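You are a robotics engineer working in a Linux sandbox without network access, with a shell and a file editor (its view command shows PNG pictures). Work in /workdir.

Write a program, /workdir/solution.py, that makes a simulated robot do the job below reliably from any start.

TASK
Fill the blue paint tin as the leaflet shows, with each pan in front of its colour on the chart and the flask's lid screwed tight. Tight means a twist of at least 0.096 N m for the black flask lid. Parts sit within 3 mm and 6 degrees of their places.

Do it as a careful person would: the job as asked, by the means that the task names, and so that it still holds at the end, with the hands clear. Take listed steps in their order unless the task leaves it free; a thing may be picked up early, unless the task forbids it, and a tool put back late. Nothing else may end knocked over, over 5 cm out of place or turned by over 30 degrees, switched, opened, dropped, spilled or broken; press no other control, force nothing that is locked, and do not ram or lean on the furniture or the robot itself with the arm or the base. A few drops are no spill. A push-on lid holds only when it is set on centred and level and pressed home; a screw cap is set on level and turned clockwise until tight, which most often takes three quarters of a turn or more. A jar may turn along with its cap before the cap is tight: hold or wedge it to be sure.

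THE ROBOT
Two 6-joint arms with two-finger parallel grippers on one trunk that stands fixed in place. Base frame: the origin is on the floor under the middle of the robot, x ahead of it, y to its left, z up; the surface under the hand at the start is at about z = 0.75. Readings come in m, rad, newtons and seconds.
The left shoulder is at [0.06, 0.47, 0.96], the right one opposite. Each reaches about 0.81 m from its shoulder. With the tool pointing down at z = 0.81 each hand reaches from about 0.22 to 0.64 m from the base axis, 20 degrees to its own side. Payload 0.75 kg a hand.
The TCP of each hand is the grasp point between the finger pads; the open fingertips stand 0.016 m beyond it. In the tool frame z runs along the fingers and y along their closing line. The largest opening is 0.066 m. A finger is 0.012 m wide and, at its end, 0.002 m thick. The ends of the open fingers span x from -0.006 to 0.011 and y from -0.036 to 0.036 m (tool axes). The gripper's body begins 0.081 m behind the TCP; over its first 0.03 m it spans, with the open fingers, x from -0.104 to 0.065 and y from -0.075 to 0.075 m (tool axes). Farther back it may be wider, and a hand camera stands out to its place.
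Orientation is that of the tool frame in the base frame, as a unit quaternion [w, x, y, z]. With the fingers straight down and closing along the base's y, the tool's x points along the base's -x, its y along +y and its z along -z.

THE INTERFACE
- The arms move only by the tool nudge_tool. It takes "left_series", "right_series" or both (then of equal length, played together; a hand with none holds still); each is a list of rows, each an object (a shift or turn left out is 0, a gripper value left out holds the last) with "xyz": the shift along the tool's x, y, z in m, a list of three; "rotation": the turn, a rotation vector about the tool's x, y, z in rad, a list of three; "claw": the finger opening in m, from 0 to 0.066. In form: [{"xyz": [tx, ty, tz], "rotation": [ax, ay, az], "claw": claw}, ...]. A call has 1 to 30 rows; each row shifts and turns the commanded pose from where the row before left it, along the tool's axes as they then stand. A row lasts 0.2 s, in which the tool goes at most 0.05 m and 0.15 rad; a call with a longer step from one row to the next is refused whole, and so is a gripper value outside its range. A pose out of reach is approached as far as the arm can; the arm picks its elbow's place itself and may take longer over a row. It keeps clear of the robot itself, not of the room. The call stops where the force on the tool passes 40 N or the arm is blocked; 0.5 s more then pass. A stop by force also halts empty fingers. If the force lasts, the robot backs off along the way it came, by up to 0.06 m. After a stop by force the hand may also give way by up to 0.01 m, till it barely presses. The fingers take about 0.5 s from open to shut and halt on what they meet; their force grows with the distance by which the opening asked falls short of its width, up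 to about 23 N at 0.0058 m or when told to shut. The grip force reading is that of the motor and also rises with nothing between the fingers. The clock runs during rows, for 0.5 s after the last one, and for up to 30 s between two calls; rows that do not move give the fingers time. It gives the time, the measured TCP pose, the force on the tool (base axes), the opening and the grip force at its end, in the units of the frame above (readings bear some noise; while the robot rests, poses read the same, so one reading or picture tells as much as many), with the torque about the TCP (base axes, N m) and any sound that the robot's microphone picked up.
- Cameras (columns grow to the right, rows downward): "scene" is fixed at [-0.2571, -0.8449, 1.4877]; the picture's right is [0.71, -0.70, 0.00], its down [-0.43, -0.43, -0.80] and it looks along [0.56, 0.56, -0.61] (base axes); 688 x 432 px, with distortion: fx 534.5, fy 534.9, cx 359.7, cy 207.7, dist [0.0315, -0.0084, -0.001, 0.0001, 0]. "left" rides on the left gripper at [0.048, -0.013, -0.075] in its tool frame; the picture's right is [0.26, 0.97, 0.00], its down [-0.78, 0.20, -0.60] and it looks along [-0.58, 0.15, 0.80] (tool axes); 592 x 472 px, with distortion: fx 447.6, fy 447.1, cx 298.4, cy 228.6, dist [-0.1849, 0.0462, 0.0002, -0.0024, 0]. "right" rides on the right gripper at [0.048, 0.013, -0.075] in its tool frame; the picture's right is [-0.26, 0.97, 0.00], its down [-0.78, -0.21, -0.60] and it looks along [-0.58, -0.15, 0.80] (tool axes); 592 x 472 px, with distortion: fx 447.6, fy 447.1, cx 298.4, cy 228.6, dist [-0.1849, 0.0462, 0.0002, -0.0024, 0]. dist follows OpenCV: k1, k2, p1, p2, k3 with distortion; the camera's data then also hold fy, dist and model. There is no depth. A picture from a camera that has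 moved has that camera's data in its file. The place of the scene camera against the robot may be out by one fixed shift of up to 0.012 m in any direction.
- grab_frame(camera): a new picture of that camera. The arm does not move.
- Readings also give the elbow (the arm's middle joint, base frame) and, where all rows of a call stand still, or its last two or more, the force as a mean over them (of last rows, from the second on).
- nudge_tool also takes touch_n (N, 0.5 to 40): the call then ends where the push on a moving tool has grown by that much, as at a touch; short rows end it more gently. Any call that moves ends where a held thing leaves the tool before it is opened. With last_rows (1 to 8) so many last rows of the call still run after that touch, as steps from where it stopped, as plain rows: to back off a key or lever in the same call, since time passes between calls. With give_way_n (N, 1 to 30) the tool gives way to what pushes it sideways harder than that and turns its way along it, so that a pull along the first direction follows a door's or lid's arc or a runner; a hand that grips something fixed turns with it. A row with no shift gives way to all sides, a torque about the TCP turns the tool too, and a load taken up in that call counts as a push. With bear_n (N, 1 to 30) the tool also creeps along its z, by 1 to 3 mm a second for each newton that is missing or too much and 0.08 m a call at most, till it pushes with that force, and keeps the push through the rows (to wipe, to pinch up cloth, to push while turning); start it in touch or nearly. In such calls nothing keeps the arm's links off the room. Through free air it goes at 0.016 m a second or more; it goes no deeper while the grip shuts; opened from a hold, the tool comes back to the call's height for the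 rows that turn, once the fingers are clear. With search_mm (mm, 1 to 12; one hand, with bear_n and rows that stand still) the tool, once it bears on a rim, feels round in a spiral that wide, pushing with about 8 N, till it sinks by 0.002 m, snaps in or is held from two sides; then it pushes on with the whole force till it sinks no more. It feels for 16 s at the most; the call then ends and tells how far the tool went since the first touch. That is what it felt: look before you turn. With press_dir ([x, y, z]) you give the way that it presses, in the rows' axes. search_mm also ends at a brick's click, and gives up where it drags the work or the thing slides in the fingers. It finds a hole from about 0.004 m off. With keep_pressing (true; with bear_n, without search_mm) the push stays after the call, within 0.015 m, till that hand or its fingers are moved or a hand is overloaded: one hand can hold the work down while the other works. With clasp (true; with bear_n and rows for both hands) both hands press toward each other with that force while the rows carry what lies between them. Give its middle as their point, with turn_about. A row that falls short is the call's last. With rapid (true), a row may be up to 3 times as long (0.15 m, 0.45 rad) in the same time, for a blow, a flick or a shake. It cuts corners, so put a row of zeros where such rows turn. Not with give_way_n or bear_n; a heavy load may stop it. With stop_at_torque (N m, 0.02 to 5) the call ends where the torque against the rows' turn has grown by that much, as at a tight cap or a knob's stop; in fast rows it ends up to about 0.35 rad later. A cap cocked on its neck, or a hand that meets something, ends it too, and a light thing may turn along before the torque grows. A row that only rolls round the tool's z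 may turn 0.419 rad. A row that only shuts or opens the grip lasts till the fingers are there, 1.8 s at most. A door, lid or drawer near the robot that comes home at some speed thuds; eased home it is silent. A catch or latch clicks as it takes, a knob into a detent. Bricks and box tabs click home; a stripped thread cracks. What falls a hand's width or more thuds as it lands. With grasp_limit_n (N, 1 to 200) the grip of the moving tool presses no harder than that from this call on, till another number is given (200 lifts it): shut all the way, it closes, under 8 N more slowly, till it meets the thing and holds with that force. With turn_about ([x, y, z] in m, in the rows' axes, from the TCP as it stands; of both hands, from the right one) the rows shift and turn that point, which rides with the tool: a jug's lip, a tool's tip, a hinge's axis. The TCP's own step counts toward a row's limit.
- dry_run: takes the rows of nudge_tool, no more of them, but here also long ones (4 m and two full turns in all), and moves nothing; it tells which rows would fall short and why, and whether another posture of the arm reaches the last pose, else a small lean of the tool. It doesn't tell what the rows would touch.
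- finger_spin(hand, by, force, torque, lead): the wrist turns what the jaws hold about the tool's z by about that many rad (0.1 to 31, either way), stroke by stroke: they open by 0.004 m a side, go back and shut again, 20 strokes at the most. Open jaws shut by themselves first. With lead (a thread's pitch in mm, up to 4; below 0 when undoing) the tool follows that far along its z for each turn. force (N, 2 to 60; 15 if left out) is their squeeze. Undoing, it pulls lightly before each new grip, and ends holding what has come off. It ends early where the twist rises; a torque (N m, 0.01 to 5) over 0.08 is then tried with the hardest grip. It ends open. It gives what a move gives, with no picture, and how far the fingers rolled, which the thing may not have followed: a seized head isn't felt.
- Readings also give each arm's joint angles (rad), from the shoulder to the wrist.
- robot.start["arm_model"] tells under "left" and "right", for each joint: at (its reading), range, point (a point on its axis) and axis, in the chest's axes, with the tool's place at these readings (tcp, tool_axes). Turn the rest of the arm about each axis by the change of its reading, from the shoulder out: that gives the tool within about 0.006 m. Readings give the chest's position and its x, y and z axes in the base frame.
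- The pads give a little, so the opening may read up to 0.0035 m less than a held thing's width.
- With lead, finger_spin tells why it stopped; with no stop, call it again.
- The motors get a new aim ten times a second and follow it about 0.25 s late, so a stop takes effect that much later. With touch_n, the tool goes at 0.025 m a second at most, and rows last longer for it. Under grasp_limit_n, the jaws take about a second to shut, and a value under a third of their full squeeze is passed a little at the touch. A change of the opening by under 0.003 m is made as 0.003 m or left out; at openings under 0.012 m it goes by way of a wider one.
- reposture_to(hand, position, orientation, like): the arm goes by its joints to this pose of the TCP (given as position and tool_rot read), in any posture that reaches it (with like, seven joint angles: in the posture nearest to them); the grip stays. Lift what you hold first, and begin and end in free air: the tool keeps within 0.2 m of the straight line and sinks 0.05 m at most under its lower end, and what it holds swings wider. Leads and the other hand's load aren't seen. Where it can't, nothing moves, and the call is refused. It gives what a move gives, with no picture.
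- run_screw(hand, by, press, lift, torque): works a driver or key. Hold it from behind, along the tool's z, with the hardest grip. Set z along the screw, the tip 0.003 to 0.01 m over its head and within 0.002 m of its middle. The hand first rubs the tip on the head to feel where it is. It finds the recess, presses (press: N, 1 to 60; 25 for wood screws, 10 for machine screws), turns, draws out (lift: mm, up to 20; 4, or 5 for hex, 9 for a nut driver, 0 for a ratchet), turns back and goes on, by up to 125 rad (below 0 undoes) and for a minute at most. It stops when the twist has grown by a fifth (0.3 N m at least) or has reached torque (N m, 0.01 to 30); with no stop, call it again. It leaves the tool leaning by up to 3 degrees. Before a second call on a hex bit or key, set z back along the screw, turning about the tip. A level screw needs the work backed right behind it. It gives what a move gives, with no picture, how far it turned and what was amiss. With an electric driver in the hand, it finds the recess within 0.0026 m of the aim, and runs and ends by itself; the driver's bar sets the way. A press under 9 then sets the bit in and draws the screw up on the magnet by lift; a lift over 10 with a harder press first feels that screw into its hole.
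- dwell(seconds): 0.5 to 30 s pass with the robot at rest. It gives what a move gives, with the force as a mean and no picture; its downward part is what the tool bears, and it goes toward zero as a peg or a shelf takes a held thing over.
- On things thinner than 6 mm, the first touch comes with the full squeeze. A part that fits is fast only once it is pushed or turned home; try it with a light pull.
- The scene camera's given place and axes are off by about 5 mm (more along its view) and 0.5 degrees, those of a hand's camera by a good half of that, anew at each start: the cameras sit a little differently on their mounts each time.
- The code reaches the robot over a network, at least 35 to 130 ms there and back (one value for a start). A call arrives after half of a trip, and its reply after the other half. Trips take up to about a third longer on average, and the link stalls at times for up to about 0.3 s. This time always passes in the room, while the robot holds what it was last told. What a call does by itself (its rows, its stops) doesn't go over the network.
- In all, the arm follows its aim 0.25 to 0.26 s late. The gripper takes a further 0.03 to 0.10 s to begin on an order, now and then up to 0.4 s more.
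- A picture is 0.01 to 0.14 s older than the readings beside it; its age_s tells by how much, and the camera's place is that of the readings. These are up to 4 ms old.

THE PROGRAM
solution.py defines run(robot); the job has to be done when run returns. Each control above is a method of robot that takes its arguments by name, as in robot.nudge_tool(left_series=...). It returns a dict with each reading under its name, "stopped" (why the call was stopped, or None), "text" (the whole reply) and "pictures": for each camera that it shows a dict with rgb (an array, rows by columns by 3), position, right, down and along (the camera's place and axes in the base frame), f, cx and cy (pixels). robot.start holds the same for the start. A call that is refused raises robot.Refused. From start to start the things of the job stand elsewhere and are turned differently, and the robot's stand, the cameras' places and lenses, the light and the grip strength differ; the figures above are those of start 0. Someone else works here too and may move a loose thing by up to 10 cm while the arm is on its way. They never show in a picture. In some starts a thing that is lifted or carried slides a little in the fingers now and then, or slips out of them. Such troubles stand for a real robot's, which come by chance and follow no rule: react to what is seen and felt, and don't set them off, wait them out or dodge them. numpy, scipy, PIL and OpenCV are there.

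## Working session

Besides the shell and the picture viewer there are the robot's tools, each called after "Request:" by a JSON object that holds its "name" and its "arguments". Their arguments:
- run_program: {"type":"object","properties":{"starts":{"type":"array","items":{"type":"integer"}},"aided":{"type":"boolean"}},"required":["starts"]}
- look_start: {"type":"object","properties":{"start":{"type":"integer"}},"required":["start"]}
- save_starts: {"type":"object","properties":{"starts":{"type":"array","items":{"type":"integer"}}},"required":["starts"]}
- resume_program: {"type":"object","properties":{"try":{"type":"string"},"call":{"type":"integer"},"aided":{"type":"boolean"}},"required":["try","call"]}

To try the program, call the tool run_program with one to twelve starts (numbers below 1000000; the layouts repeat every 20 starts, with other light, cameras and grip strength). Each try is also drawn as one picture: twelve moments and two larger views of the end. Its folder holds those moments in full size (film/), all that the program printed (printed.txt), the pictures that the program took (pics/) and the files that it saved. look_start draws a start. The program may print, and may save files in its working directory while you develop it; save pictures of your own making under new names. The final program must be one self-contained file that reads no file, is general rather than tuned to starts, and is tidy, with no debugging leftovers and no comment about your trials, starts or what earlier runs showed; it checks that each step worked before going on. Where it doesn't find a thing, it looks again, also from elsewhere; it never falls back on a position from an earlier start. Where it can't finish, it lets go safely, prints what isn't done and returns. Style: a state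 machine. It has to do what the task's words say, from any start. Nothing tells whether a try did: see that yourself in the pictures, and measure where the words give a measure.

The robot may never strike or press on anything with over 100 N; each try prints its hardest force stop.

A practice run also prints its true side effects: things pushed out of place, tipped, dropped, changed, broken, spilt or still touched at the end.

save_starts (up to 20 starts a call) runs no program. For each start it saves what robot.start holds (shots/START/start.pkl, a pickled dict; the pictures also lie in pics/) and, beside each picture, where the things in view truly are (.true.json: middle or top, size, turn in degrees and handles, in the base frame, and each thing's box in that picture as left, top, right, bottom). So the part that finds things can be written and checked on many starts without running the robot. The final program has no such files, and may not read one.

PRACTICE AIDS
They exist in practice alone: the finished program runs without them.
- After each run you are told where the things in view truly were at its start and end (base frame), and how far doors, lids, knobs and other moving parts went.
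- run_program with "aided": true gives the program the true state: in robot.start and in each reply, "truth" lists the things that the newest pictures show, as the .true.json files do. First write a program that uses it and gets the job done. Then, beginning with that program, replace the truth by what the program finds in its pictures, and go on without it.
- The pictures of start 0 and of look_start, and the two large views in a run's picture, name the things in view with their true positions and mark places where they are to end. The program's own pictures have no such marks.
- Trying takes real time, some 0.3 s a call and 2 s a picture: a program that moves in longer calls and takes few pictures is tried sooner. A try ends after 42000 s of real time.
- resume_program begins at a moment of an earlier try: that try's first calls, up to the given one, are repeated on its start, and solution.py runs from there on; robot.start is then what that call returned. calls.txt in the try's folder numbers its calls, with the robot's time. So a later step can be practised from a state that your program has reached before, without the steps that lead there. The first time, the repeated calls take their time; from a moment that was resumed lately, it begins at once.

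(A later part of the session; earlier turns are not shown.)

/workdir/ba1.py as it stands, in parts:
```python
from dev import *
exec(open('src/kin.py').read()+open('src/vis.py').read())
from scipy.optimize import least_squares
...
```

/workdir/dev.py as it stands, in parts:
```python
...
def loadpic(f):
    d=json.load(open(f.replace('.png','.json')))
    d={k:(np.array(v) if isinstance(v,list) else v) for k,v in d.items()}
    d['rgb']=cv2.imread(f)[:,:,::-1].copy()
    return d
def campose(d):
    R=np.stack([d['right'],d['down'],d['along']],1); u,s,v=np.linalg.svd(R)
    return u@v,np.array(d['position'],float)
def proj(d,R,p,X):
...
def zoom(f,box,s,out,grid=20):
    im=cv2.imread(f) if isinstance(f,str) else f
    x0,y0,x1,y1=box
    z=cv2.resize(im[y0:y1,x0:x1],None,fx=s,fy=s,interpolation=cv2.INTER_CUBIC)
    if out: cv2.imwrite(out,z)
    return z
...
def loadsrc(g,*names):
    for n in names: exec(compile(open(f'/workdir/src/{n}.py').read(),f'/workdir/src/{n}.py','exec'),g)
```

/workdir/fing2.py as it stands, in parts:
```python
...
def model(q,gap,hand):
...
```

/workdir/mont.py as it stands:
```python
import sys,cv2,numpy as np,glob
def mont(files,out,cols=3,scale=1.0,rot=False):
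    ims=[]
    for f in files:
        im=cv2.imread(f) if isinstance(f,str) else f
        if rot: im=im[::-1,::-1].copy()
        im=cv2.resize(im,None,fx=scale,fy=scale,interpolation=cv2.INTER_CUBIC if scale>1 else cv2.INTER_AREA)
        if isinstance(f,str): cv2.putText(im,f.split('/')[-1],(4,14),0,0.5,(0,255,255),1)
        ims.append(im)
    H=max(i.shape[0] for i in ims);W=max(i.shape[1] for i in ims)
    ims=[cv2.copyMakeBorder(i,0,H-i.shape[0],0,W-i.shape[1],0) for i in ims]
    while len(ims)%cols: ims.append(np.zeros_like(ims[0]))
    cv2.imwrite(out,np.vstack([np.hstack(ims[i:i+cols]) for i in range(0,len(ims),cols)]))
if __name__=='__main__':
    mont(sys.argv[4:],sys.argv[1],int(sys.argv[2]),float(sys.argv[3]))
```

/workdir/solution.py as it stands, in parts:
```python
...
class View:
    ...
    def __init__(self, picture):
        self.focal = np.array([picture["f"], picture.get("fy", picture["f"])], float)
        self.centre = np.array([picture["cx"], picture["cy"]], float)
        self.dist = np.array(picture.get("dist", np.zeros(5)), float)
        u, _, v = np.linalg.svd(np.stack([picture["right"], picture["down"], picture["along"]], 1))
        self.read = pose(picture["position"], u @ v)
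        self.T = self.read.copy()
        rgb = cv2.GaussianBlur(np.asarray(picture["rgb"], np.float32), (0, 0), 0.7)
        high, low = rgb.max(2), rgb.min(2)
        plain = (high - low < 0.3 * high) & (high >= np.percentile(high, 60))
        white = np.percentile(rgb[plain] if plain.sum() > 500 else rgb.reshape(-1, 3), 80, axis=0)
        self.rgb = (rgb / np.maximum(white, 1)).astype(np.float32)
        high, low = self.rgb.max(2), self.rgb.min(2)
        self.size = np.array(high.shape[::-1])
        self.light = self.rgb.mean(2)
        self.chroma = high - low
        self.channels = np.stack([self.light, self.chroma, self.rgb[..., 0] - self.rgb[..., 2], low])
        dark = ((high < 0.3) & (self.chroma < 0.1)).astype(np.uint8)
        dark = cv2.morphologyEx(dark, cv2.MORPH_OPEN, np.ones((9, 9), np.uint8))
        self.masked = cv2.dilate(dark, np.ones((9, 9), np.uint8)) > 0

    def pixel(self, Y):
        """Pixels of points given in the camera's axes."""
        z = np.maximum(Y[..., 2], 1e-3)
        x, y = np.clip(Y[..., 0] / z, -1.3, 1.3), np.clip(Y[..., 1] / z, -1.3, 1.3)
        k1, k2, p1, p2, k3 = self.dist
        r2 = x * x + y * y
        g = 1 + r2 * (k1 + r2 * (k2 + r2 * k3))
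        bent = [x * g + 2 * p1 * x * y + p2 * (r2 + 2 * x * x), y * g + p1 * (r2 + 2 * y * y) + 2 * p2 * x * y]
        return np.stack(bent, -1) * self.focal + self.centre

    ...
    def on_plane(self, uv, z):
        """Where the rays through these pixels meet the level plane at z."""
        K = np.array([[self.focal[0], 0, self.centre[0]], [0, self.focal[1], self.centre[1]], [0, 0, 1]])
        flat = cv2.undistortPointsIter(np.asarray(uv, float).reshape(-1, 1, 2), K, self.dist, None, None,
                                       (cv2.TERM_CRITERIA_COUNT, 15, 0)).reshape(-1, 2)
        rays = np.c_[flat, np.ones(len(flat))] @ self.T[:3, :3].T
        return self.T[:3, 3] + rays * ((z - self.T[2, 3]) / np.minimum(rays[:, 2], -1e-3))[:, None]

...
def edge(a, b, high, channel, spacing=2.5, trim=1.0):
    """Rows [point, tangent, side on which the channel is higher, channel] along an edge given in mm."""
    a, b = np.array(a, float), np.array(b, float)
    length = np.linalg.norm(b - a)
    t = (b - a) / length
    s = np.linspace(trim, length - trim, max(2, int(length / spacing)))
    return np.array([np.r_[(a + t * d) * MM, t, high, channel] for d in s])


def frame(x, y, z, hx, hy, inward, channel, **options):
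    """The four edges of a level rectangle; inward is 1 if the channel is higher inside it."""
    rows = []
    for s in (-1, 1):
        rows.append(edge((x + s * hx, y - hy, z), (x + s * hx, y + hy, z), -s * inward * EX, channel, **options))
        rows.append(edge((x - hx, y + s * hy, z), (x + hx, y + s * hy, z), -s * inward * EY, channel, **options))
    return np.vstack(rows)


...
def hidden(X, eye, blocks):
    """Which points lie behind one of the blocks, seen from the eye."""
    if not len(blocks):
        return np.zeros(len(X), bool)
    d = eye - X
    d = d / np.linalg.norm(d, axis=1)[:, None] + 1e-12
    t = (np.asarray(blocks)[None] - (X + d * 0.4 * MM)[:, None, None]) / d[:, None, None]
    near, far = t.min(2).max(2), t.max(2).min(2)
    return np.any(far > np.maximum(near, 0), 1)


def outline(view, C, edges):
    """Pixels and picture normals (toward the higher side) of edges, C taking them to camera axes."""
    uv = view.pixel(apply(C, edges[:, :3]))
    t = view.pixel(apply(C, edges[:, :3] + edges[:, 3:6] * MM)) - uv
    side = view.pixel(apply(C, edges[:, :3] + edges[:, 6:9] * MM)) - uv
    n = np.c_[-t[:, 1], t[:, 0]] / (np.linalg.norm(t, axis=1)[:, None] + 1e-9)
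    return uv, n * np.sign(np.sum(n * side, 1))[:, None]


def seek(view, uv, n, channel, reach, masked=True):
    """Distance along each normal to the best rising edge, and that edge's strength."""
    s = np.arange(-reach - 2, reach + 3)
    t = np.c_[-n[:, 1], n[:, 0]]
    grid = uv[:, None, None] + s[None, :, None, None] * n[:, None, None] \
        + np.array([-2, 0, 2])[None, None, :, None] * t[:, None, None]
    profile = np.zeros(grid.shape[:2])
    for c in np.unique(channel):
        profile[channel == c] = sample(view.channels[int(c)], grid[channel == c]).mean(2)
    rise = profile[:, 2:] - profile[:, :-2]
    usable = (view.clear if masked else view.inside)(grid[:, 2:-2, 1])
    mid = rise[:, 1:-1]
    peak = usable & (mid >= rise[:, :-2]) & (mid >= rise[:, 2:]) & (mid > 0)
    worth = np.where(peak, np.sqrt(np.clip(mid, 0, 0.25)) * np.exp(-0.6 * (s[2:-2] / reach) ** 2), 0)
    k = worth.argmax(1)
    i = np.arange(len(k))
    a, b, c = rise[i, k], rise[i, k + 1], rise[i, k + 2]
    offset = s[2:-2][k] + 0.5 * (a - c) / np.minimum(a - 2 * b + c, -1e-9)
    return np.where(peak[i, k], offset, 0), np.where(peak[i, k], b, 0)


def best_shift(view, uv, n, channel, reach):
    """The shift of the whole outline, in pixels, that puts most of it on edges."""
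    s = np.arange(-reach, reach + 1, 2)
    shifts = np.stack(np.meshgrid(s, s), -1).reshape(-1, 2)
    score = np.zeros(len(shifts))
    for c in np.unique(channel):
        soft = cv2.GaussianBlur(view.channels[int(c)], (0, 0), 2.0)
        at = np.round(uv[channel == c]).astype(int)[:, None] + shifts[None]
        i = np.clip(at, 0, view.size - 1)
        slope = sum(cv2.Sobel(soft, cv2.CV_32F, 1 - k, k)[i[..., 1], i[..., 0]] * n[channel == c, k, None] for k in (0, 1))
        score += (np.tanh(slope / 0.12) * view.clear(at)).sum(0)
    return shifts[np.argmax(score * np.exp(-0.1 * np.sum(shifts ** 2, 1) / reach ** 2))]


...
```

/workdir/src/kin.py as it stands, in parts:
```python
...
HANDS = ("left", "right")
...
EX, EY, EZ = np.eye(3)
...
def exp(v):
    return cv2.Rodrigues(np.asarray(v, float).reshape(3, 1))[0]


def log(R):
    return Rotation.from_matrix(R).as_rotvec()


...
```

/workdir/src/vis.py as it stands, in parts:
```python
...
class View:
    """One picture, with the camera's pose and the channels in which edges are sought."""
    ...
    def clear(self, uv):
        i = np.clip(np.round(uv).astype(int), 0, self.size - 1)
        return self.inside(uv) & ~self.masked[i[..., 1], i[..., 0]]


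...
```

View /workdir/v/a.png

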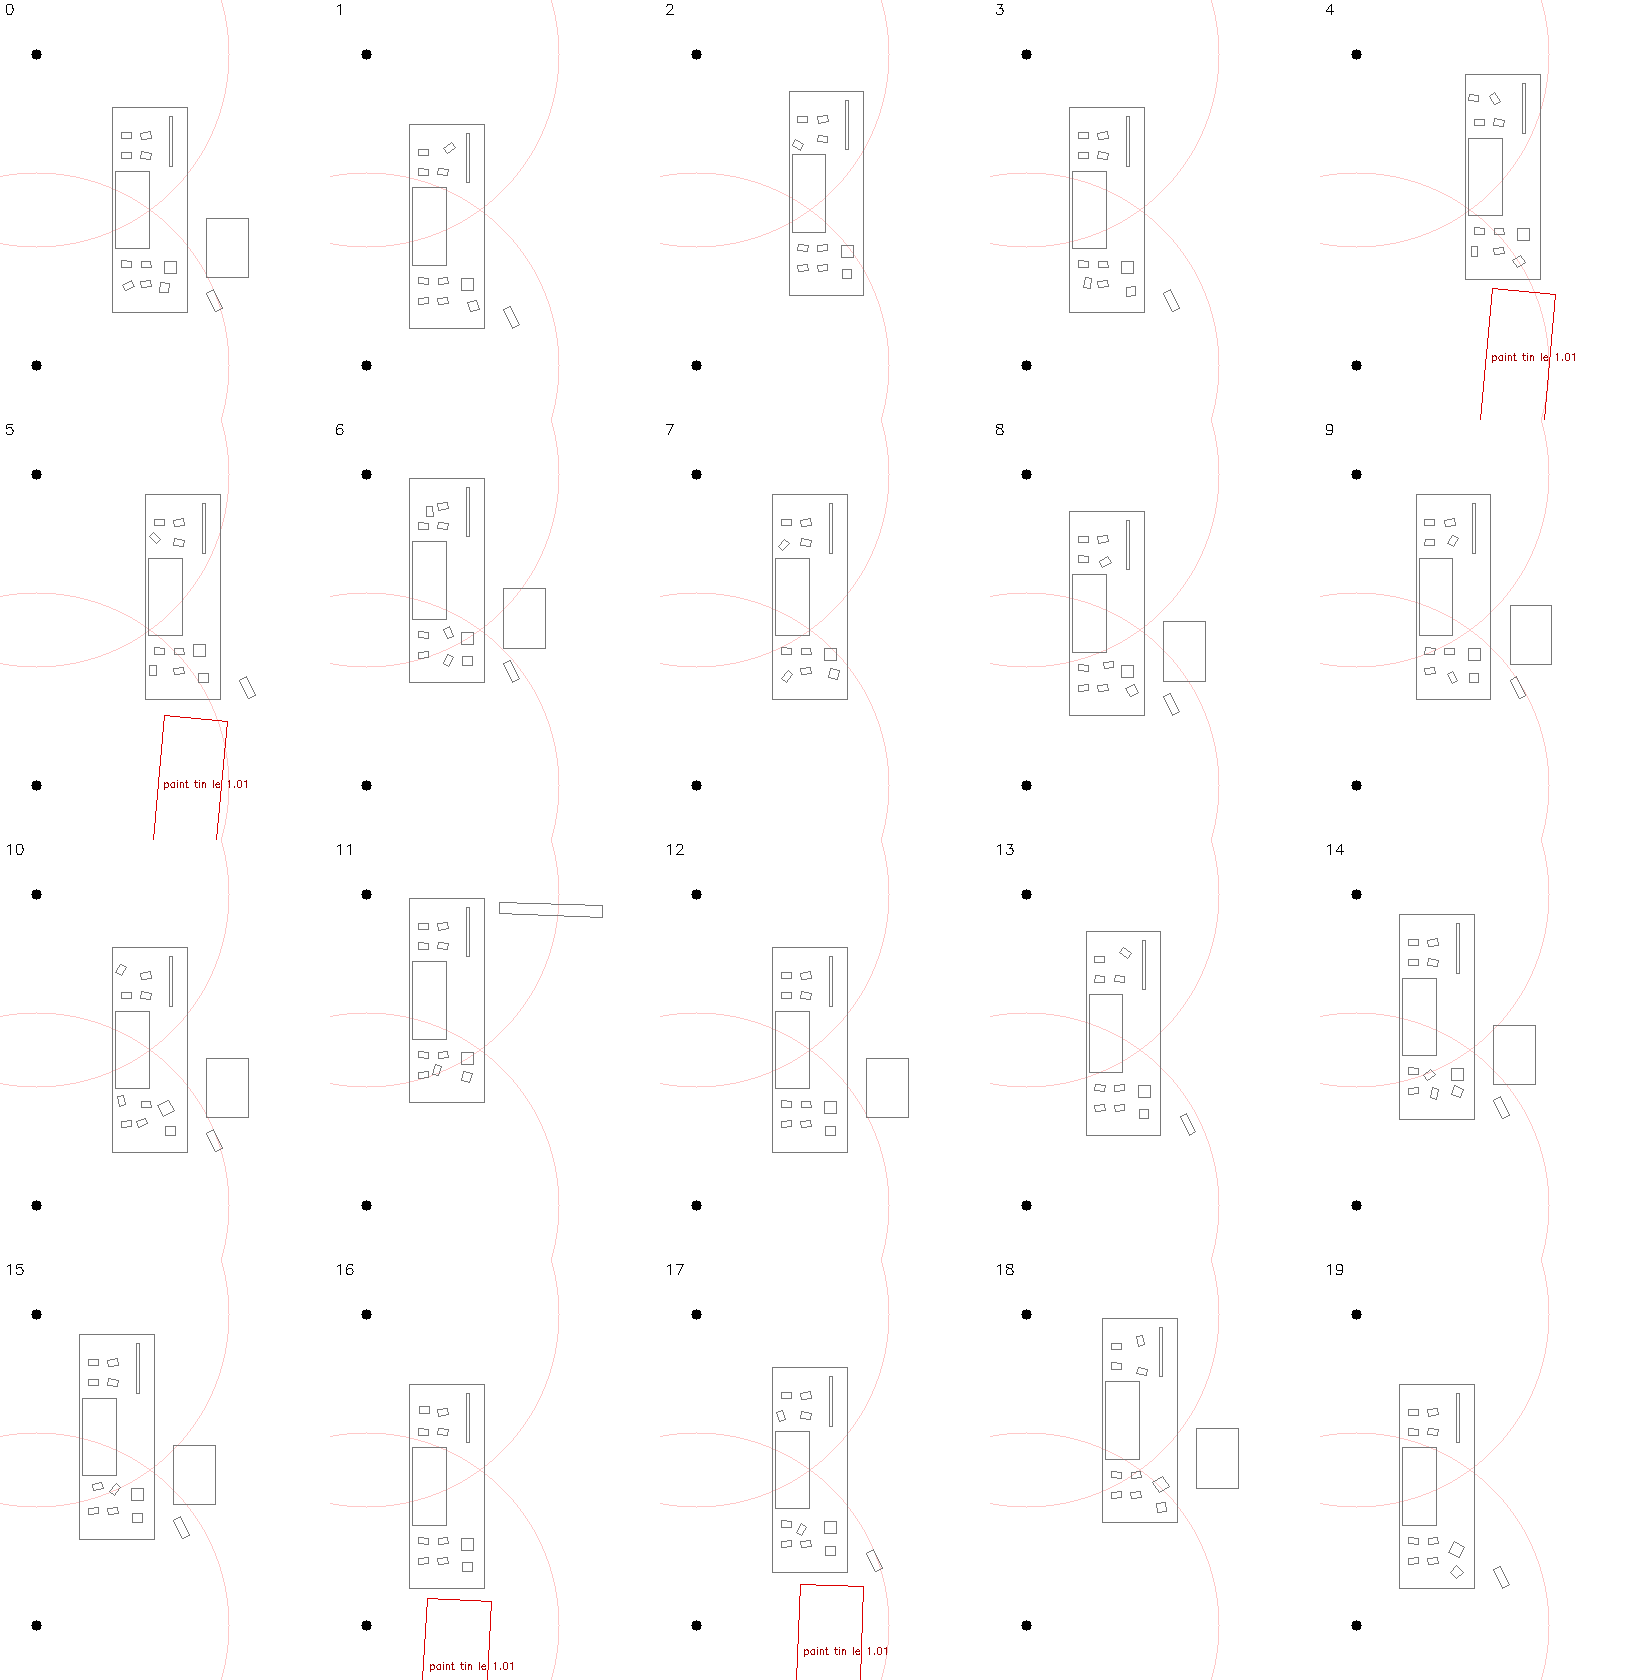

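```bash
cd /workdir; cat > look1.py <<'E'
from dev import *
from mont import mont
P='runs/009_start2/pics/';Q='runs/004_start2/pics/'
g=lambda f:(255*(cv2.imread(f)/255.)**0.75).astype(np.uint8)
mont([zoom(g(P+'088_left.png'),(240,120,400,260),3.6,None),zoom(g(Q+'040_right.png'),(150,140,310,280),3.6,None),zoom(g(Q+'040_right.png'),(340,290,500,430),3.6,None),zoom(g(P+'098_right.png'),(220,20,410,186),3.03,None),zoom(g(P+'100_right.png'),(190,0,410,192),2.62,None),zoom(g(P+'102_right.png'),(210,45,370,185),3.6,None)],'v/a.png',3)
E
python3 look1.py
```

```text
(no output)
```

View /workdir/v/a.png

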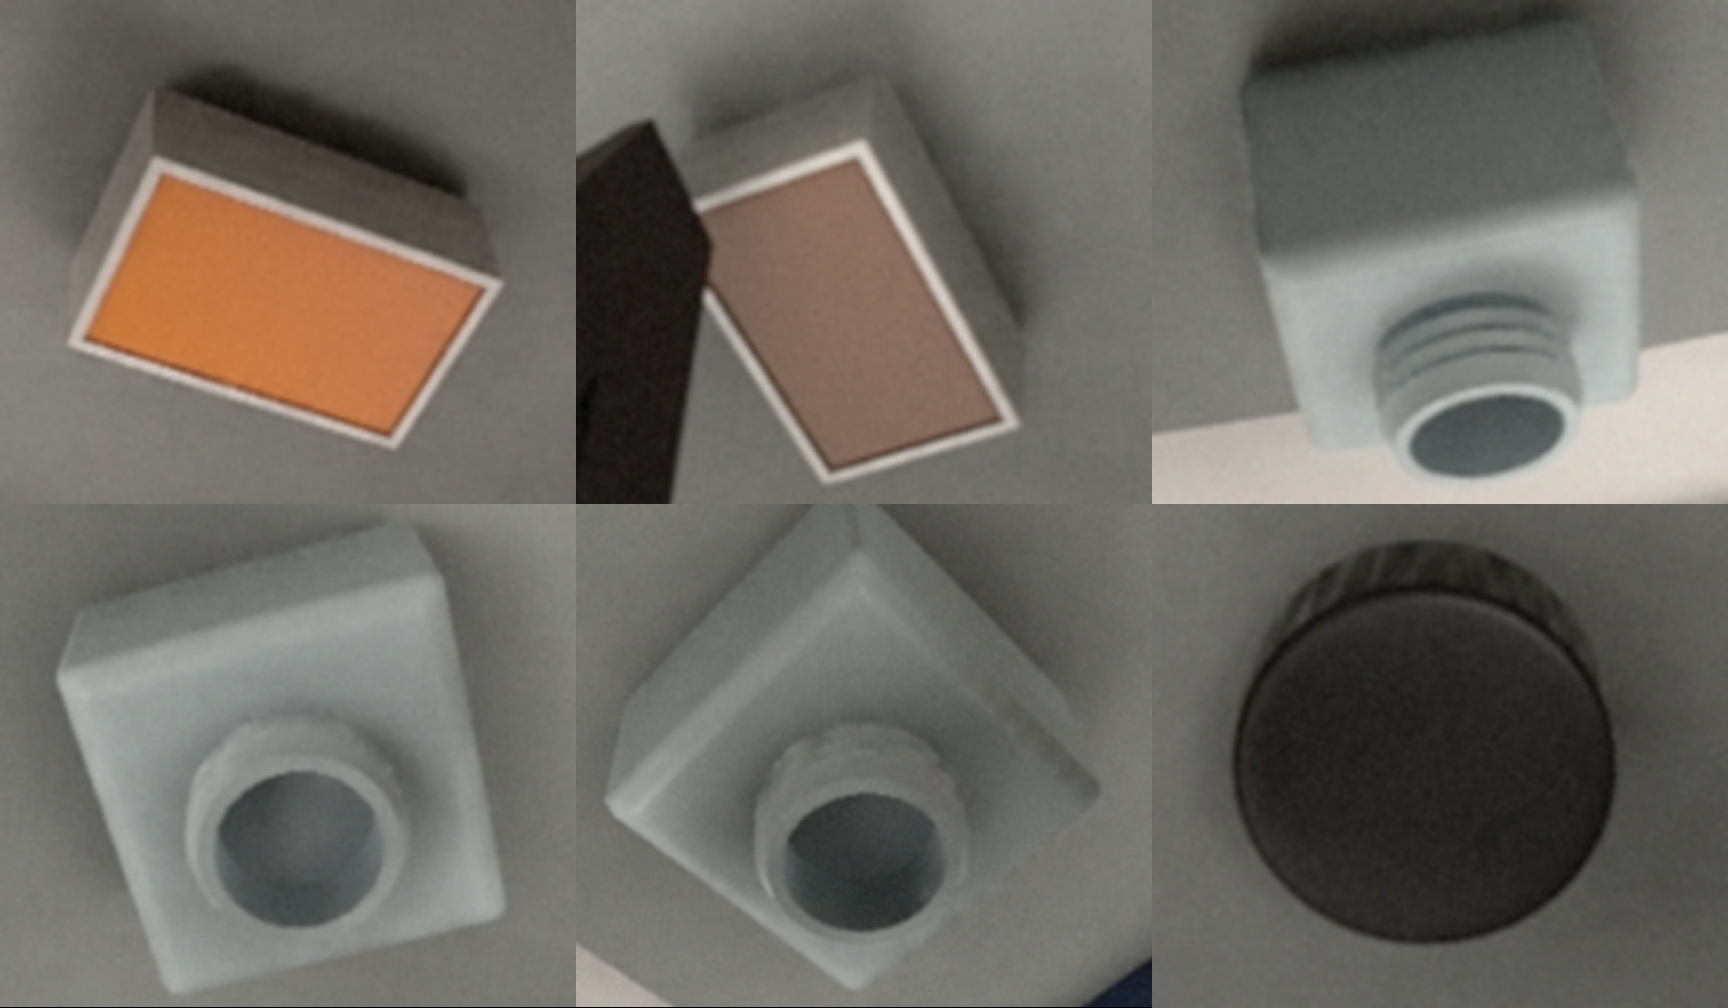

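```bash
cd /workdir; cat > hue.py <<'E'
from dev import *
loadsrc(globals(),'kin','vis','model')
out={}
for s in range(20):
    for h in HANDS:
        d=loadpic(f'shots/{s}/pics/000_{h}.png');v=View(d)
        hsv=cv2.cvtColor(v.rgb,cv2.COLOR_RGB2HSV)
        for t in json.load(open(f'shots/{s}/pics/000_{h}.true.json'))['things']:
            if t['name'].endswith('paint pan') or 'brush' in t['name'] or 'water flask' in t['name'] or 'flask lid' in t['name']:
                b=t['box'];x,y=(b[0]+b[2])//2,(b[1]+b[3])//2+1
                if not v.clear(np.array([x,y])) and 'lid' not in t['name']: continue
                if min(b[:2])<2 or b[2]>589 or b[3]>469: continue
                out.setdefault(t['name'],[]).append(np.median(hsv[y-2:y+3,x-2:x+3].reshape(-1,3),0))
for k,a in out.items():
    a=np.array(a);a[:,0]=(a[:,0]+30)%360-30
    print(k,len(a),np.percentile(a,[0,10,50,90,100],axis=0).T.round(2).tolist())
E
python3 hue.py
```

```text
Traceback (most recent call last):
  File "/workdir/hue.py", line 10, in <module>
    b=t['box'];x,y=(b[0]+b[2])//2,(b[1]+b[3])//2+1
      ~^^^^^^^
KeyError: 'box'
```

```bash
cd /workdir; sed -i "s/            if t\['name'\].endswith('paint pan') or 'brush' in t\['name'\] or 'water flask' in t\['name'\] or 'flask lid' in t\['name'\]:/            if 'box' in t and (t['name'].endswith('paint pan') or 'brush' in t['name'] or 'water flask' in t['name'] or 'flask lid' in t['name']):/" hue.py; python3 hue.py
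```

```text
orange paint pan 9 [[25.25, 25.8, 26.47, 27.56, 27.92], [0.8, 0.84, 0.86, 0.9, 0.91], [0.88, 0.89, 0.97, 1.04, 1.06]]
purple paint pan 6 [[278.52, 278.91, 279.96, 280.59, 280.62], [0.6, 0.6, 0.62, 0.63, 0.63], [0.62, 0.62, 0.65, 0.68, 0.69]]
teal paint pan 9 [[184.51, 184.53, 184.7, 185.34, 185.37], [0.79, 0.8, 0.84, 0.87, 0.88], [0.59, 0.6, 0.65, 0.68, 0.7]]
green paint pan 6 [[101.74, 102.14, 104.07, 105.86, 106.61], [0.65, 0.66, 0.69, 0.74, 0.75], [0.62, 0.63, 0.65, 0.7, 0.71]]
red travel brush 18 [[-2.72, -2.44, -1.44, -1.09, -0.66], [0.55, 0.59, 0.66, 0.77, 0.8], [0.47, 0.5, 0.54, 0.6, 0.62]]
red paint pan 8 [[-2.14, -2.12, -1.95, -1.48, -1.34], [0.59, 0.62, 0.66, 0.68, 0.69], [0.82, 0.83, 0.89, 0.91, 0.91]]
brown paint pan 9 [[16.63, 17.32, 19.02, 20.16, 20.78], [0.32, 0.34, 0.39, 0.45, 0.47], [0.56, 0.56, 0.57, 0.6, 0.6]]
square water flask 11 [[200.2, 200.54, 202.55, 204.12, 204.52], [0.13, 0.13, 0.14, 0.15, 0.16], [0.52, 0.62, 0.71, 0.88, 0.94]]
black flask lid 15 [[201.72, 207.54, 223.46, 236.88, 269.05], [0.02, 0.02, 0.05, 0.06, 0.07], [0.27, 0.3, 0.39, 0.44, 0.49]]
yellow paint pan 6 [[46.37, 46.38, 46.65, 48.02, 48.18], [0.68, 0.7, 0.73, 0.76, 0.76], [1.0, 1.01, 1.03, 1.1, 1.12]]
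blue paint pan 7 [[227.55, 227.74, 228.42, 228.91, 228.95], [0.57, 0.59, 0.64, 0.68, 0.7], [0.82, 0.82, 0.85, 0.91, 0.97]]
```

```bash
cd /workdir; python3 - <<'E'
s=open('src/vis.py').read()
# full prior covariance, occluders in any frame, hsv
s=s.replace("""        self.light = self.rgb.mean(2)
        self.chroma = high - low
        self.channels = np.stack([self.light, self.chroma, self.rgb[..., 0] - self.rgb[..., 2], low])
        dark = ((high < 0.3) & (self.chroma < 0.1)).astype(np.uint8)
""","""        self.hsv = cv2.cvtColor(self.rgb, cv2.COLOR_RGB2HSV)
        self.channels = np.stack([self.rgb.mean(2), high - low, self.rgb[..., 0] - self.rgb[..., 2], low])
        dark = ((high < 0.3) & (high - low < 0.1)).astype(np.uint8)
""")
open('src/vis.py','w').write(s)
E
cat > src/vis.py <<'E'
MM = 1e-3
LIGHT, CHROMA, WARM, PALE = range(4)


def pose(p, R=np.eye(3)):
    T = np.eye(4)
    T[:3, :3], T[:3, 3] = R, p
    return T


def flat(x, y, z, yaw=0.0):
    """A level pose, its place given in mm."""
    return pose(np.array([x, y, z]) * MM, exp(yaw * EZ))


def inverse(T):
    return pose(-T[:3, :3].T @ T[:3, 3], T[:3, :3].T)


def apply(T, X):
    return np.asarray(X) @ T[:3, :3].T + T[:3, 3]


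def step(d):
    return pose(d[:3], exp(d[3:]))


def unstep(T):
    return np.r_[T[:3, 3], log(T[:3, :3])]


def difference(A, B):
    """Shift and turn, in the outer axes, that take B to A."""
    return np.r_[A[:3, 3] - B[:3, 3], log(A[:3, :3] @ B[:3, :3].T)]


def shifted(T, d):
    return pose(T[:3, 3] + d[:3], exp(d[3:]) @ T[:3, :3] if len(d) > 3 else T[:3, :3])


def heading(T):
    return np.arctan2(T[1, 0], T[0, 0])


def cross_matrix(v):
    return np.cross(np.eye(3), v)


def sample(image, uv):
    uv = np.asarray(uv, np.float32)
    rows = uv.reshape(len(uv), -1, 2)
    out = cv2.remap(image, rows[..., 0], rows[..., 1], cv2.INTER_LINEAR, borderMode=cv2.BORDER_REPLICATE)
    return out.reshape(uv.shape[:-1] + image.shape[2:])


class View:
    """One picture, with the camera's pose T and the channels in which edges are sought."""

    def __init__(self, picture):
        self.focal = np.array([picture["f"], picture.get("fy", picture["f"])], float)
        self.centre = np.array([picture["cx"], picture["cy"]], float)
        self.dist = np.array(picture.get("dist", np.zeros(5)), float)
        u, _, v = np.linalg.svd(np.stack([picture["right"], picture["down"], picture["along"]], 1))
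        self.T = pose(picture["position"], u @ v)
        rgb = cv2.GaussianBlur(np.asarray(picture["rgb"], np.float32), (0, 0), 0.7)
        high, low = rgb.max(2), rgb.min(2)
        plain = (high - low < 0.3 * high) & (high >= np.percentile(high, 60))
        white = np.percentile(rgb[plain] if plain.sum() > 500 else rgb.reshape(-1, 3), 80, axis=0)
        self.rgb = (rgb / np.maximum(white, 1)).astype(np.float32)
        self.hsv = cv2.cvtColor(self.rgb, cv2.COLOR_RGB2HSV)
        high, low = self.rgb.max(2), self.rgb.min(2)
        self.size = np.array(high.shape[::-1])
        self.channels = np.stack([self.rgb.mean(2), high - low, self.rgb[..., 0] - self.rgb[..., 2], low])
        self.masked = np.zeros(high.shape, bool)

    def pixel(self, Y):
        """Pixels of points given in the camera's axes."""
        z = np.maximum(Y[..., 2], 1e-3)
        x, y = np.clip(Y[..., 0] / z, -1.3, 1.3), np.clip(Y[..., 1] / z, -1.3, 1.3)
        k1, k2, p1, p2, k3 = self.dist
        r2 = x * x + y * y
        g = 1 + r2 * (k1 + r2 * (k2 + r2 * k3))
        bent = [x * g + 2 * p1 * x * y + p2 * (r2 + 2 * x * x), y * g + p1 * (r2 + 2 * y * y) + 2 * p2 * x * y]
        return np.stack(bent, -1) * self.focal + self.centre

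    def project(self, X):
        return self.pixel(apply(inverse(self.T), X))

    def on_plane(self, uv, z):
        """Where the rays through these pixels meet the level plane at z."""
        K = np.array([[self.focal[0], 0, self.centre[0]], [0, self.focal[1], self.centre[1]], [0, 0, 1]])
        plain = cv2.undistortPointsIter(np.asarray(uv, float).reshape(-1, 1, 2), K, self.dist, None, None,
                                        (cv2.TERM_CRITERIA_COUNT, 15, 0)).reshape(-1, 2)
        rays = np.c_[plain, np.ones(len(plain))] @ self.T[:3, :3].T
        return self.T[:3, 3] + rays * ((z - self.T[2, 3]) / np.minimum(rays[:, 2], -1e-3))[:, None]

    def inside(self, uv, margin=3):
        return np.all((uv >= margin) & (uv <= self.size - 1 - margin), -1)

    def clear(self, uv):
        i = np.clip(np.round(uv).astype(int), 0, self.size - 1)
        return self.inside(uv) & ~self.masked[i[..., 1], i[..., 0]]

    def cover(self, Y, grow=2):
        """Leaves out the pixels behind the hull of these points (camera's axes)."""
        mask = np.zeros(self.masked.shape, np.uint8)
        hull = cv2.convexHull(np.round(self.pixel(Y)).astype(np.int32))
        cv2.fillConvexPoly(mask, hull, 1)
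        cv2.polylines(mask, [hull], True, 1, 2 * grow)
        self.masked = self.masked | (mask > 0)

    def patches(self, mask, z):
        """Middle, heading, length, width and filled share of each patch, laid on the level plane at z."""
        mask = cv2.morphologyEx(mask.astype(np.uint8), cv2.MORPH_OPEN, np.ones((3, 3), np.uint8))
        found = []
        for contour in cv2.findContours(mask, cv2.RETR_EXTERNAL, cv2.CHAIN_APPROX_NONE)[0]:
            if len(contour) < 20:
                continue
            points = (self.on_plane(contour[:, 0], z)[:, :2] / MM).astype(np.float32)
            middle, (a, b), angle = cv2.minAreaRect(points)
            found.append((np.array(middle), np.radians(angle + 90 * (b > a)), max(a, b), min(a, b),
                          cv2.contourArea(points) / max(a * b, 1e-6)))
        return found


def edge(a, b, high, channel, spacing=2.5, trim=1.0):
    """Rows [point, tangent, side on which the channel is higher, channel] along an edge given in mm."""
    a, b = np.array(a, float), np.array(b, float)
    length = np.linalg.norm(b - a)
    t = (b - a) / length
    s = np.linspace(trim, length - trim, max(2, int(length / spacing)))
    return np.array([np.r_[(a + t * d) * MM, t, high, channel] for d in s])


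def frame(x, y, z, hx, hy, inward, channel, **options):
    """The four edges of a level rectangle; inward is 1 if the channel is higher inside it."""
    rows = []
    for s in (-1, 1):
        rows.append(edge((x + s * hx, y - hy, z), (x + s * hx, y + hy, z), -s * inward * EX, channel, **options))
        rows.append(edge((x - hx, y + s * hy, z), (x + hx, y + s * hy, z), -s * inward * EY, channel, **options))
    return np.vstack(rows)


def ring(radius, z, inward, channel, count=40):
    a = np.arange(count) * 2 * np.pi / count
    out = np.c_[np.cos(a), np.sin(a), 0 * a]
    return np.c_[(out * radius + z * EZ) * MM, np.cross(EZ, out), -inward * out, np.full(count, channel)]


def block(x, y, z0, z1, hx, hy):
    return np.array([[x - hx, y - hy, z0], [x + hx, y + hy, z1]]) * MM


def corners(box):
    return np.array([[box[i, 0], box[j, 1], box[k, 2]] for i in (0, 1) for j in (0, 1) for k in (0, 1)])


def hidden(X, eye, blocks):
    """Which points lie behind one of the blocks, seen from the eye."""
    d = eye - X
    d = d / np.linalg.norm(d, axis=1)[:, None] + 1e-12
    t = (np.asarray(blocks)[None] - (X + d * 0.4 * MM)[:, None, None]) / d[:, None, None]
    near, far = t.min(2).max(2), t.max(2).min(2)
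    return np.any(far > np.maximum(near, 0), 1)


def outline(view, C, edges):
    """Pixels and picture normals (toward the higher side) of edges, C taking them to camera axes."""
    uv = view.pixel(apply(C, edges[:, :3]))
    t = view.pixel(apply(C, edges[:, :3] + edges[:, 3:6] * MM)) - uv
    side = view.pixel(apply(C, edges[:, :3] + edges[:, 6:9] * MM)) - uv
    n = np.c_[-t[:, 1], t[:, 0]] / (np.linalg.norm(t, axis=1)[:, None] + 1e-9)
    return uv, n * np.sign(np.sum(n * side, 1))[:, None]


def seek(view, uv, n, channel, reach):
    """Distance along each normal to the best rising edge, and that edge's strength."""
    s = np.arange(-reach - 2, reach + 3)
    t = np.c_[-n[:, 1], n[:, 0]]
    grid = uv[:, None, None] + s[None, :, None, None] * n[:, None, None] \
        + np.array([-2, 0, 2])[None, None, :, None] * t[:, None, None]
    profile = np.zeros(grid.shape[:2])
    for c in np.unique(channel):
        profile[channel == c] = sample(view.channels[int(c)], grid[channel == c]).mean(2)
    rise = profile[:, 2:] - profile[:, :-2]
    mid = rise[:, 1:-1]
    peak = view.clear(grid[:, 2:-2, 1]) & (mid >= rise[:, :-2]) & (mid >= rise[:, 2:]) & (mid > 0)
    worth = np.where(peak, np.sqrt(np.clip(mid, 0, 0.25)) * np.exp(-0.6 * (s[2:-2] / reach) ** 2), 0)
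    k = worth.argmax(1)
    i = np.arange(len(k))
    a, b, c = rise[i, k], rise[i, k + 1], rise[i, k + 2]
    offset = s[2:-2][k] + 0.5 * (a - c) / np.minimum(a - 2 * b + c, -1e-9)
    return np.where(peak[i, k], offset, 0), np.where(peak[i, k], b, 0)


def best_shift(view, uv, n, channel, reach):
    """The shift of the whole outline, in pixels, that puts most of it on edges."""
    s = np.arange(-reach, reach + 1, 2)
    shifts = np.stack(np.meshgrid(s, s), -1).reshape(-1, 2)
    score = np.zeros(len(shifts))
    for c in np.unique(channel):
        soft = cv2.GaussianBlur(view.channels[int(c)], (0, 0), 2.0)
        at = np.round(uv[channel == c]).astype(int)[:, None] + shifts[None]
        i = np.clip(at, 0, view.size - 1)
        slope = sum(cv2.Sobel(soft, cv2.CV_32F, 1 - k, k)[i[..., 1], i[..., 0]] * n[channel == c, k, None]
                    for k in (0, 1))
        score += (np.tanh(slope / 0.12) * view.clear(at)).sum(0)
    return shifts[np.argmax(score * np.exp(-0.1 * np.sum(shifts ** 2, 1) / reach ** 2))]


Fit = namedtuple("Fit", "C covariance share count")


def align(view, C, model, spread, reaches=(10, 6, 4, 3, 2), search=0):
    """Fits the pose C (model to camera) of a model to the picture's edges.

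    model gives the edges seen from an eye. spread is the covariance of the first guess in the
    model's axes, or its six deviations. share is the part of the outline in view that was matched.
    """
    prior = C
    weight = np.linalg.inv(spread if np.ndim(spread) == 2 else np.diag(np.square(spread)))
    for reach in ((0,) if search else ()) + tuple(reaches):
        edges = model(inverse(C)[:3, 3])
        edges = edges[view.clear(view.pixel(apply(C, edges[:, :3])))]
        if len(edges) < 8:
            return Fit(prior, np.linalg.inv(weight), 0.0, 0)
        uv, n = outline(view, C, edges)
        if reach:
            offset, strength = seek(view, uv, n, edges[:, 9], reach)
        else:
            offset, strength = n @ best_shift(view, uv, n, edges[:, 9], search), np.ones(len(uv))
        goal = np.sum(uv * n, 1) + offset
        trust = np.clip((strength - 0.012) / 0.06, 0, 1)
        for _ in range(3):
            now, *nudged = (np.sum(view.pixel(apply(T, edges[:, :3])) * n, 1) for T in [C] + [C @ N for N in NUDGES])
            J = (np.array(nudged) - now).T / 1e-5
            r = goal - now
            scale = max(0.5, 0.25 * reach, np.median(np.abs(r[trust >= trust.mean()]))) if reach else 20
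            w = trust / (1 + (r / scale) ** 2) ** 2 / min(scale, 2) ** 2 / 2
            H = J.T @ (J * w[:, None]) + weight
            C = C @ step(np.linalg.solve(H, J.T @ (w * r) - weight @ unstep(inverse(prior) @ C)))
    count = int(np.sum((np.abs(r) < 1.2) & (trust > 0.1)))
    return Fit(C, np.linalg.inv(H), count / len(edges), count)


NUDGES = [step(d * 1e-5) for d in np.eye(6)]
E
sed -i '1i from collections import namedtuple\n' src/kin.py
cat > fing3.py <<'E'
from dev import *
loadsrc(globals(),'kin','vis')
from mont import mont
P='runs/009_start2/pics/'
g=lambda f:(255*(cv2.imread(f)/255.)**0.5).astype(np.uint8)
mont([g(P+f+'.png') for f in ('069_left','072_left','076_left','116_right','120_right','123_right')],'v/a.png',3)
E
python3 fing3.py
```

```text
(no output)
```

View /workdir/v/a.png

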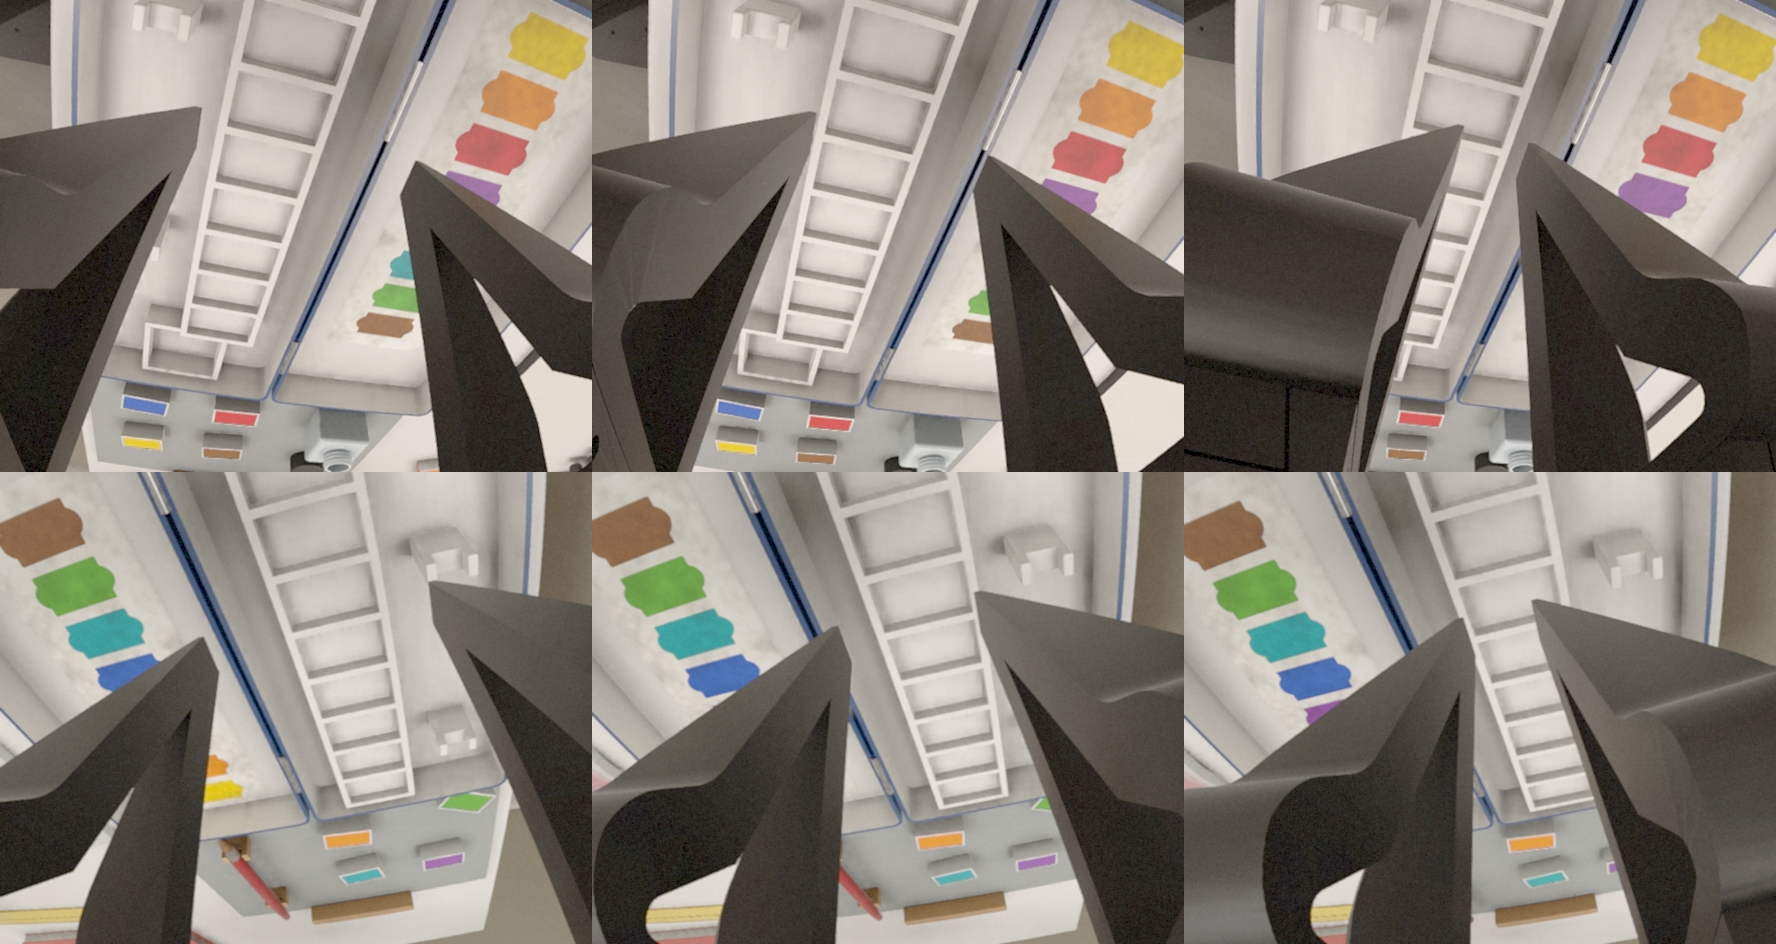

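```bash
cd /workdir; cat > src/model.py <<'E'


# The things' shapes, in mm. The tin's axes: x toward its lid, origin on the board under its middle.
HUES = {"yellow": (38, 60), "orange": (12, 36), "red": (-16, 9), "purple": (258, 305),
        "blue": (214, 245), "teal": (165, 196), "green": (80, 135), "brown": (8, 36)}
WELL_X, WELL_Y, WELL_PITCH, WELL_TOP, WELL_FLOOR = 15.0, 100.0, 22.6, 21.5, 15.5
BAY_Y, BAY_TOP, BAY_FLOOR = -92.8, 16.5, 3.5
CLIP_X, CLIP_YS, CLIP_TOP = -25.0, (-15.1, 74.8), 25.4
CHART_X, CHART_Z, RIM_TOP = 104.0, 4.8, 24.55
TRAY_Y = WELL_Y - 3.5 * WELL_PITCH
PAN_HALF, PAN_TOP = (15.0, 9.5), 13.0


def tin_edges():
    rows = [frame(WELL_X, TRAY_Y, WELL_TOP, 18.25, 91.85, 1, LIGHT, spacing=4),
            frame(0, BAY_Y, BAY_TOP, 18.35, 18.35, -1, LIGHT, spacing=3),
            frame(0, BAY_Y, BAY_TOP, 21.2, 21.2, 1, LIGHT, spacing=3),
            frame(0, 0, RIM_TOP, 49.0, 115.0, 1, WARM, spacing=5, trim=8),
            frame(CHART_X, 0, RIM_TOP, 49.0, 115.0, 1, WARM, spacing=5, trim=8)]
    for k in range(8):
        y = WELL_Y - k * WELL_PITCH
        rows.append(frame(WELL_X, y, WELL_TOP, 15.4, 9.9, -1, LIGHT, spacing=3.5, trim=1.5))
        for s in (-1, 1):
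            rows.append(edge((CHART_X - 10, y + s * 8.75, CHART_Z), (CHART_X + 10, y + s * 8.75, CHART_Z),
                             -s * EY, CHROMA, spacing=3))
            rows.append(edge((CHART_X + s * 16.6, y - 1.8, CHART_Z), (CHART_X + s * 16.6, y + 1.8, CHART_Z),
                             -s * EX, CHROMA))
    for y in CLIP_YS:
        rows += [frame(CLIP_X + s * 6.7, y, CLIP_TOP, 1.5, 3.75, 1, LIGHT, spacing=1.8) for s in (-1, 1)]
    return np.vstack(rows)


def tin_blocks():
    blocks = [block(WELL_X, TRAY_Y, 0, WELL_TOP - 0.1, 18.2, 91.8)]
    for s in (-1, 1):
        for x in (0, CHART_X):
            blocks += [block(x + s * 50, 0, 0, RIM_TOP - 0.1, 0.9, 115), block(x, s * 116, 0, RIM_TOP - 0.1, 49, 0.9)]
        blocks += [block(CLIP_X + s * 6.7, y, 0, CLIP_TOP - 0.1, 1.4, 3.7) for y in CLIP_YS]
    return blocks


TIN_EDGES, TIN_BLOCKS = tin_edges(), tin_blocks()
PAN_EDGES = np.vstack([frame(0, 0, PAN_TOP, 14.95, 9.35, 1, PALE, spacing=1.5),
                       frame(0, 0, PAN_TOP, 13.7, 8.1, -1, PALE, spacing=1.5)])


def tin_model(eye):
    return TIN_EDGES[~hidden(TIN_EDGES[:, :3], eye, TIN_BLOCKS)]


def pan_model(eye):
    return PAN_EDGES


def finger_edges(gap):
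    """The outline of both fingertips, in the axes of the point between them."""
    rows = []
    for s in (-1, 1):
        front, rear = np.array([4.97, s * (gap / 2 - 0.13), 0]), np.array([-4.97, s * (gap / 2 - 0.13), 0])
        outer = front + s * 1.62 * EY
        rows += [edge(outer, outer + 23 * np.array([0.207, s * 0.415, -1]), EX + s * EY, LIGHT, spacing=1.6, trim=2),
                 edge(front, rear, -s * EY, LIGHT, spacing=1.1),
                 edge(rear, rear + 28 * np.array([-0.337, s * 0.088, -1]), -s * EY, LIGHT, spacing=2, trim=2)]
    return np.vstack(rows)


def finger_hulls(gap):
    hulls = []
    for s in (-1, 1):
        wedge = [(x, s * (gap / 2 + y), -back) for back in (0, 62) for x in (5 + 0.21 * back, -5 - 0.34 * back)
                 for y in (0.05 * back, 1.7 + 0.43 * back)]
        base = [(x, s * (gap / 2 + y), z) for x, z in ((-25, -60), (19, -52), (26, -58), (27, -66)) for y in (5, 60)]
        hulls += [np.array(wedge) * MM, np.array(base) * MM]
    return hulls
E
cat > t1.py <<'E'
from dev import *
loadsrc(globals(),'kin','vis','model')
from mont import mont
TIP=flat(4.33,0,15.2)
MOUNT={'left':step(np.array([0.0484,-0.0139,-0.0743,-0.5436,-0.4189,1.2635])),'right':step(np.array([0.0489,0.0129,-0.0752,-0.4487,-0.5826,1.7603]))}
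def calib(v,h,gap):
    e=finger_edges(gap);C0=inverse(MOUNT[h])@TIP;soft=cv2.GaussianBlur(np.minimum(v.rgb.max(2),.45),(0,0),1.5)
    a=np.arange(-10,10.1,1)*MM;D=np.stack(np.meshgrid(a,a,a),-1).reshape(-1,3)
    _,n=outline(v,C0,e[::2]);uv=v.pixel(apply(C0,e[None,::2,:3]+D[:,None]))
    sc=np.tanh((sample(soft,uv+4*n)-sample(soft,uv-4*n))/.15).sum(1)
    f=align(v,C0@pose(D[sc.argmax()]),lambda eye:e,[.003]*3+[.004]*3,reaches=(6,4,3,2));print(h,f.share,unstep(inverse(C0)@f.C)*1000)
    return f.C
P='runs/009_start2/pics/'
C={h:calib(View(loadpic(P+f)),h,65.9) for h,f in (('left','067_left.png'),('right','114_right.png'))}
ims=[]
for f,g in (('069_left',50),('072_left',40),('076_left',15),('116_right',50),('120_right',30),('125_right',0)):
    v=View(loadpic(P+f+'.png'))
    for H in finger_hulls(g): v.cover(apply(C[f[4:]],H))
    im=(255*(cv2.imread(P+f+'.png')/255.)**0.5).astype(np.uint8);im[v.masked,2]=200;ims.append(im)
mont(ims,'v/a.png',3,0.7)
E
python3 t1.py
```

```text
left 0.9736842105263158 [-0.5021 -0.1355  2.1399  1.7915 -1.4127 -1.2553]
right 0.9736842105263158 [-0.2298  5.3805 -3.3136  0.4708 -0.4934 -4.0691]
```

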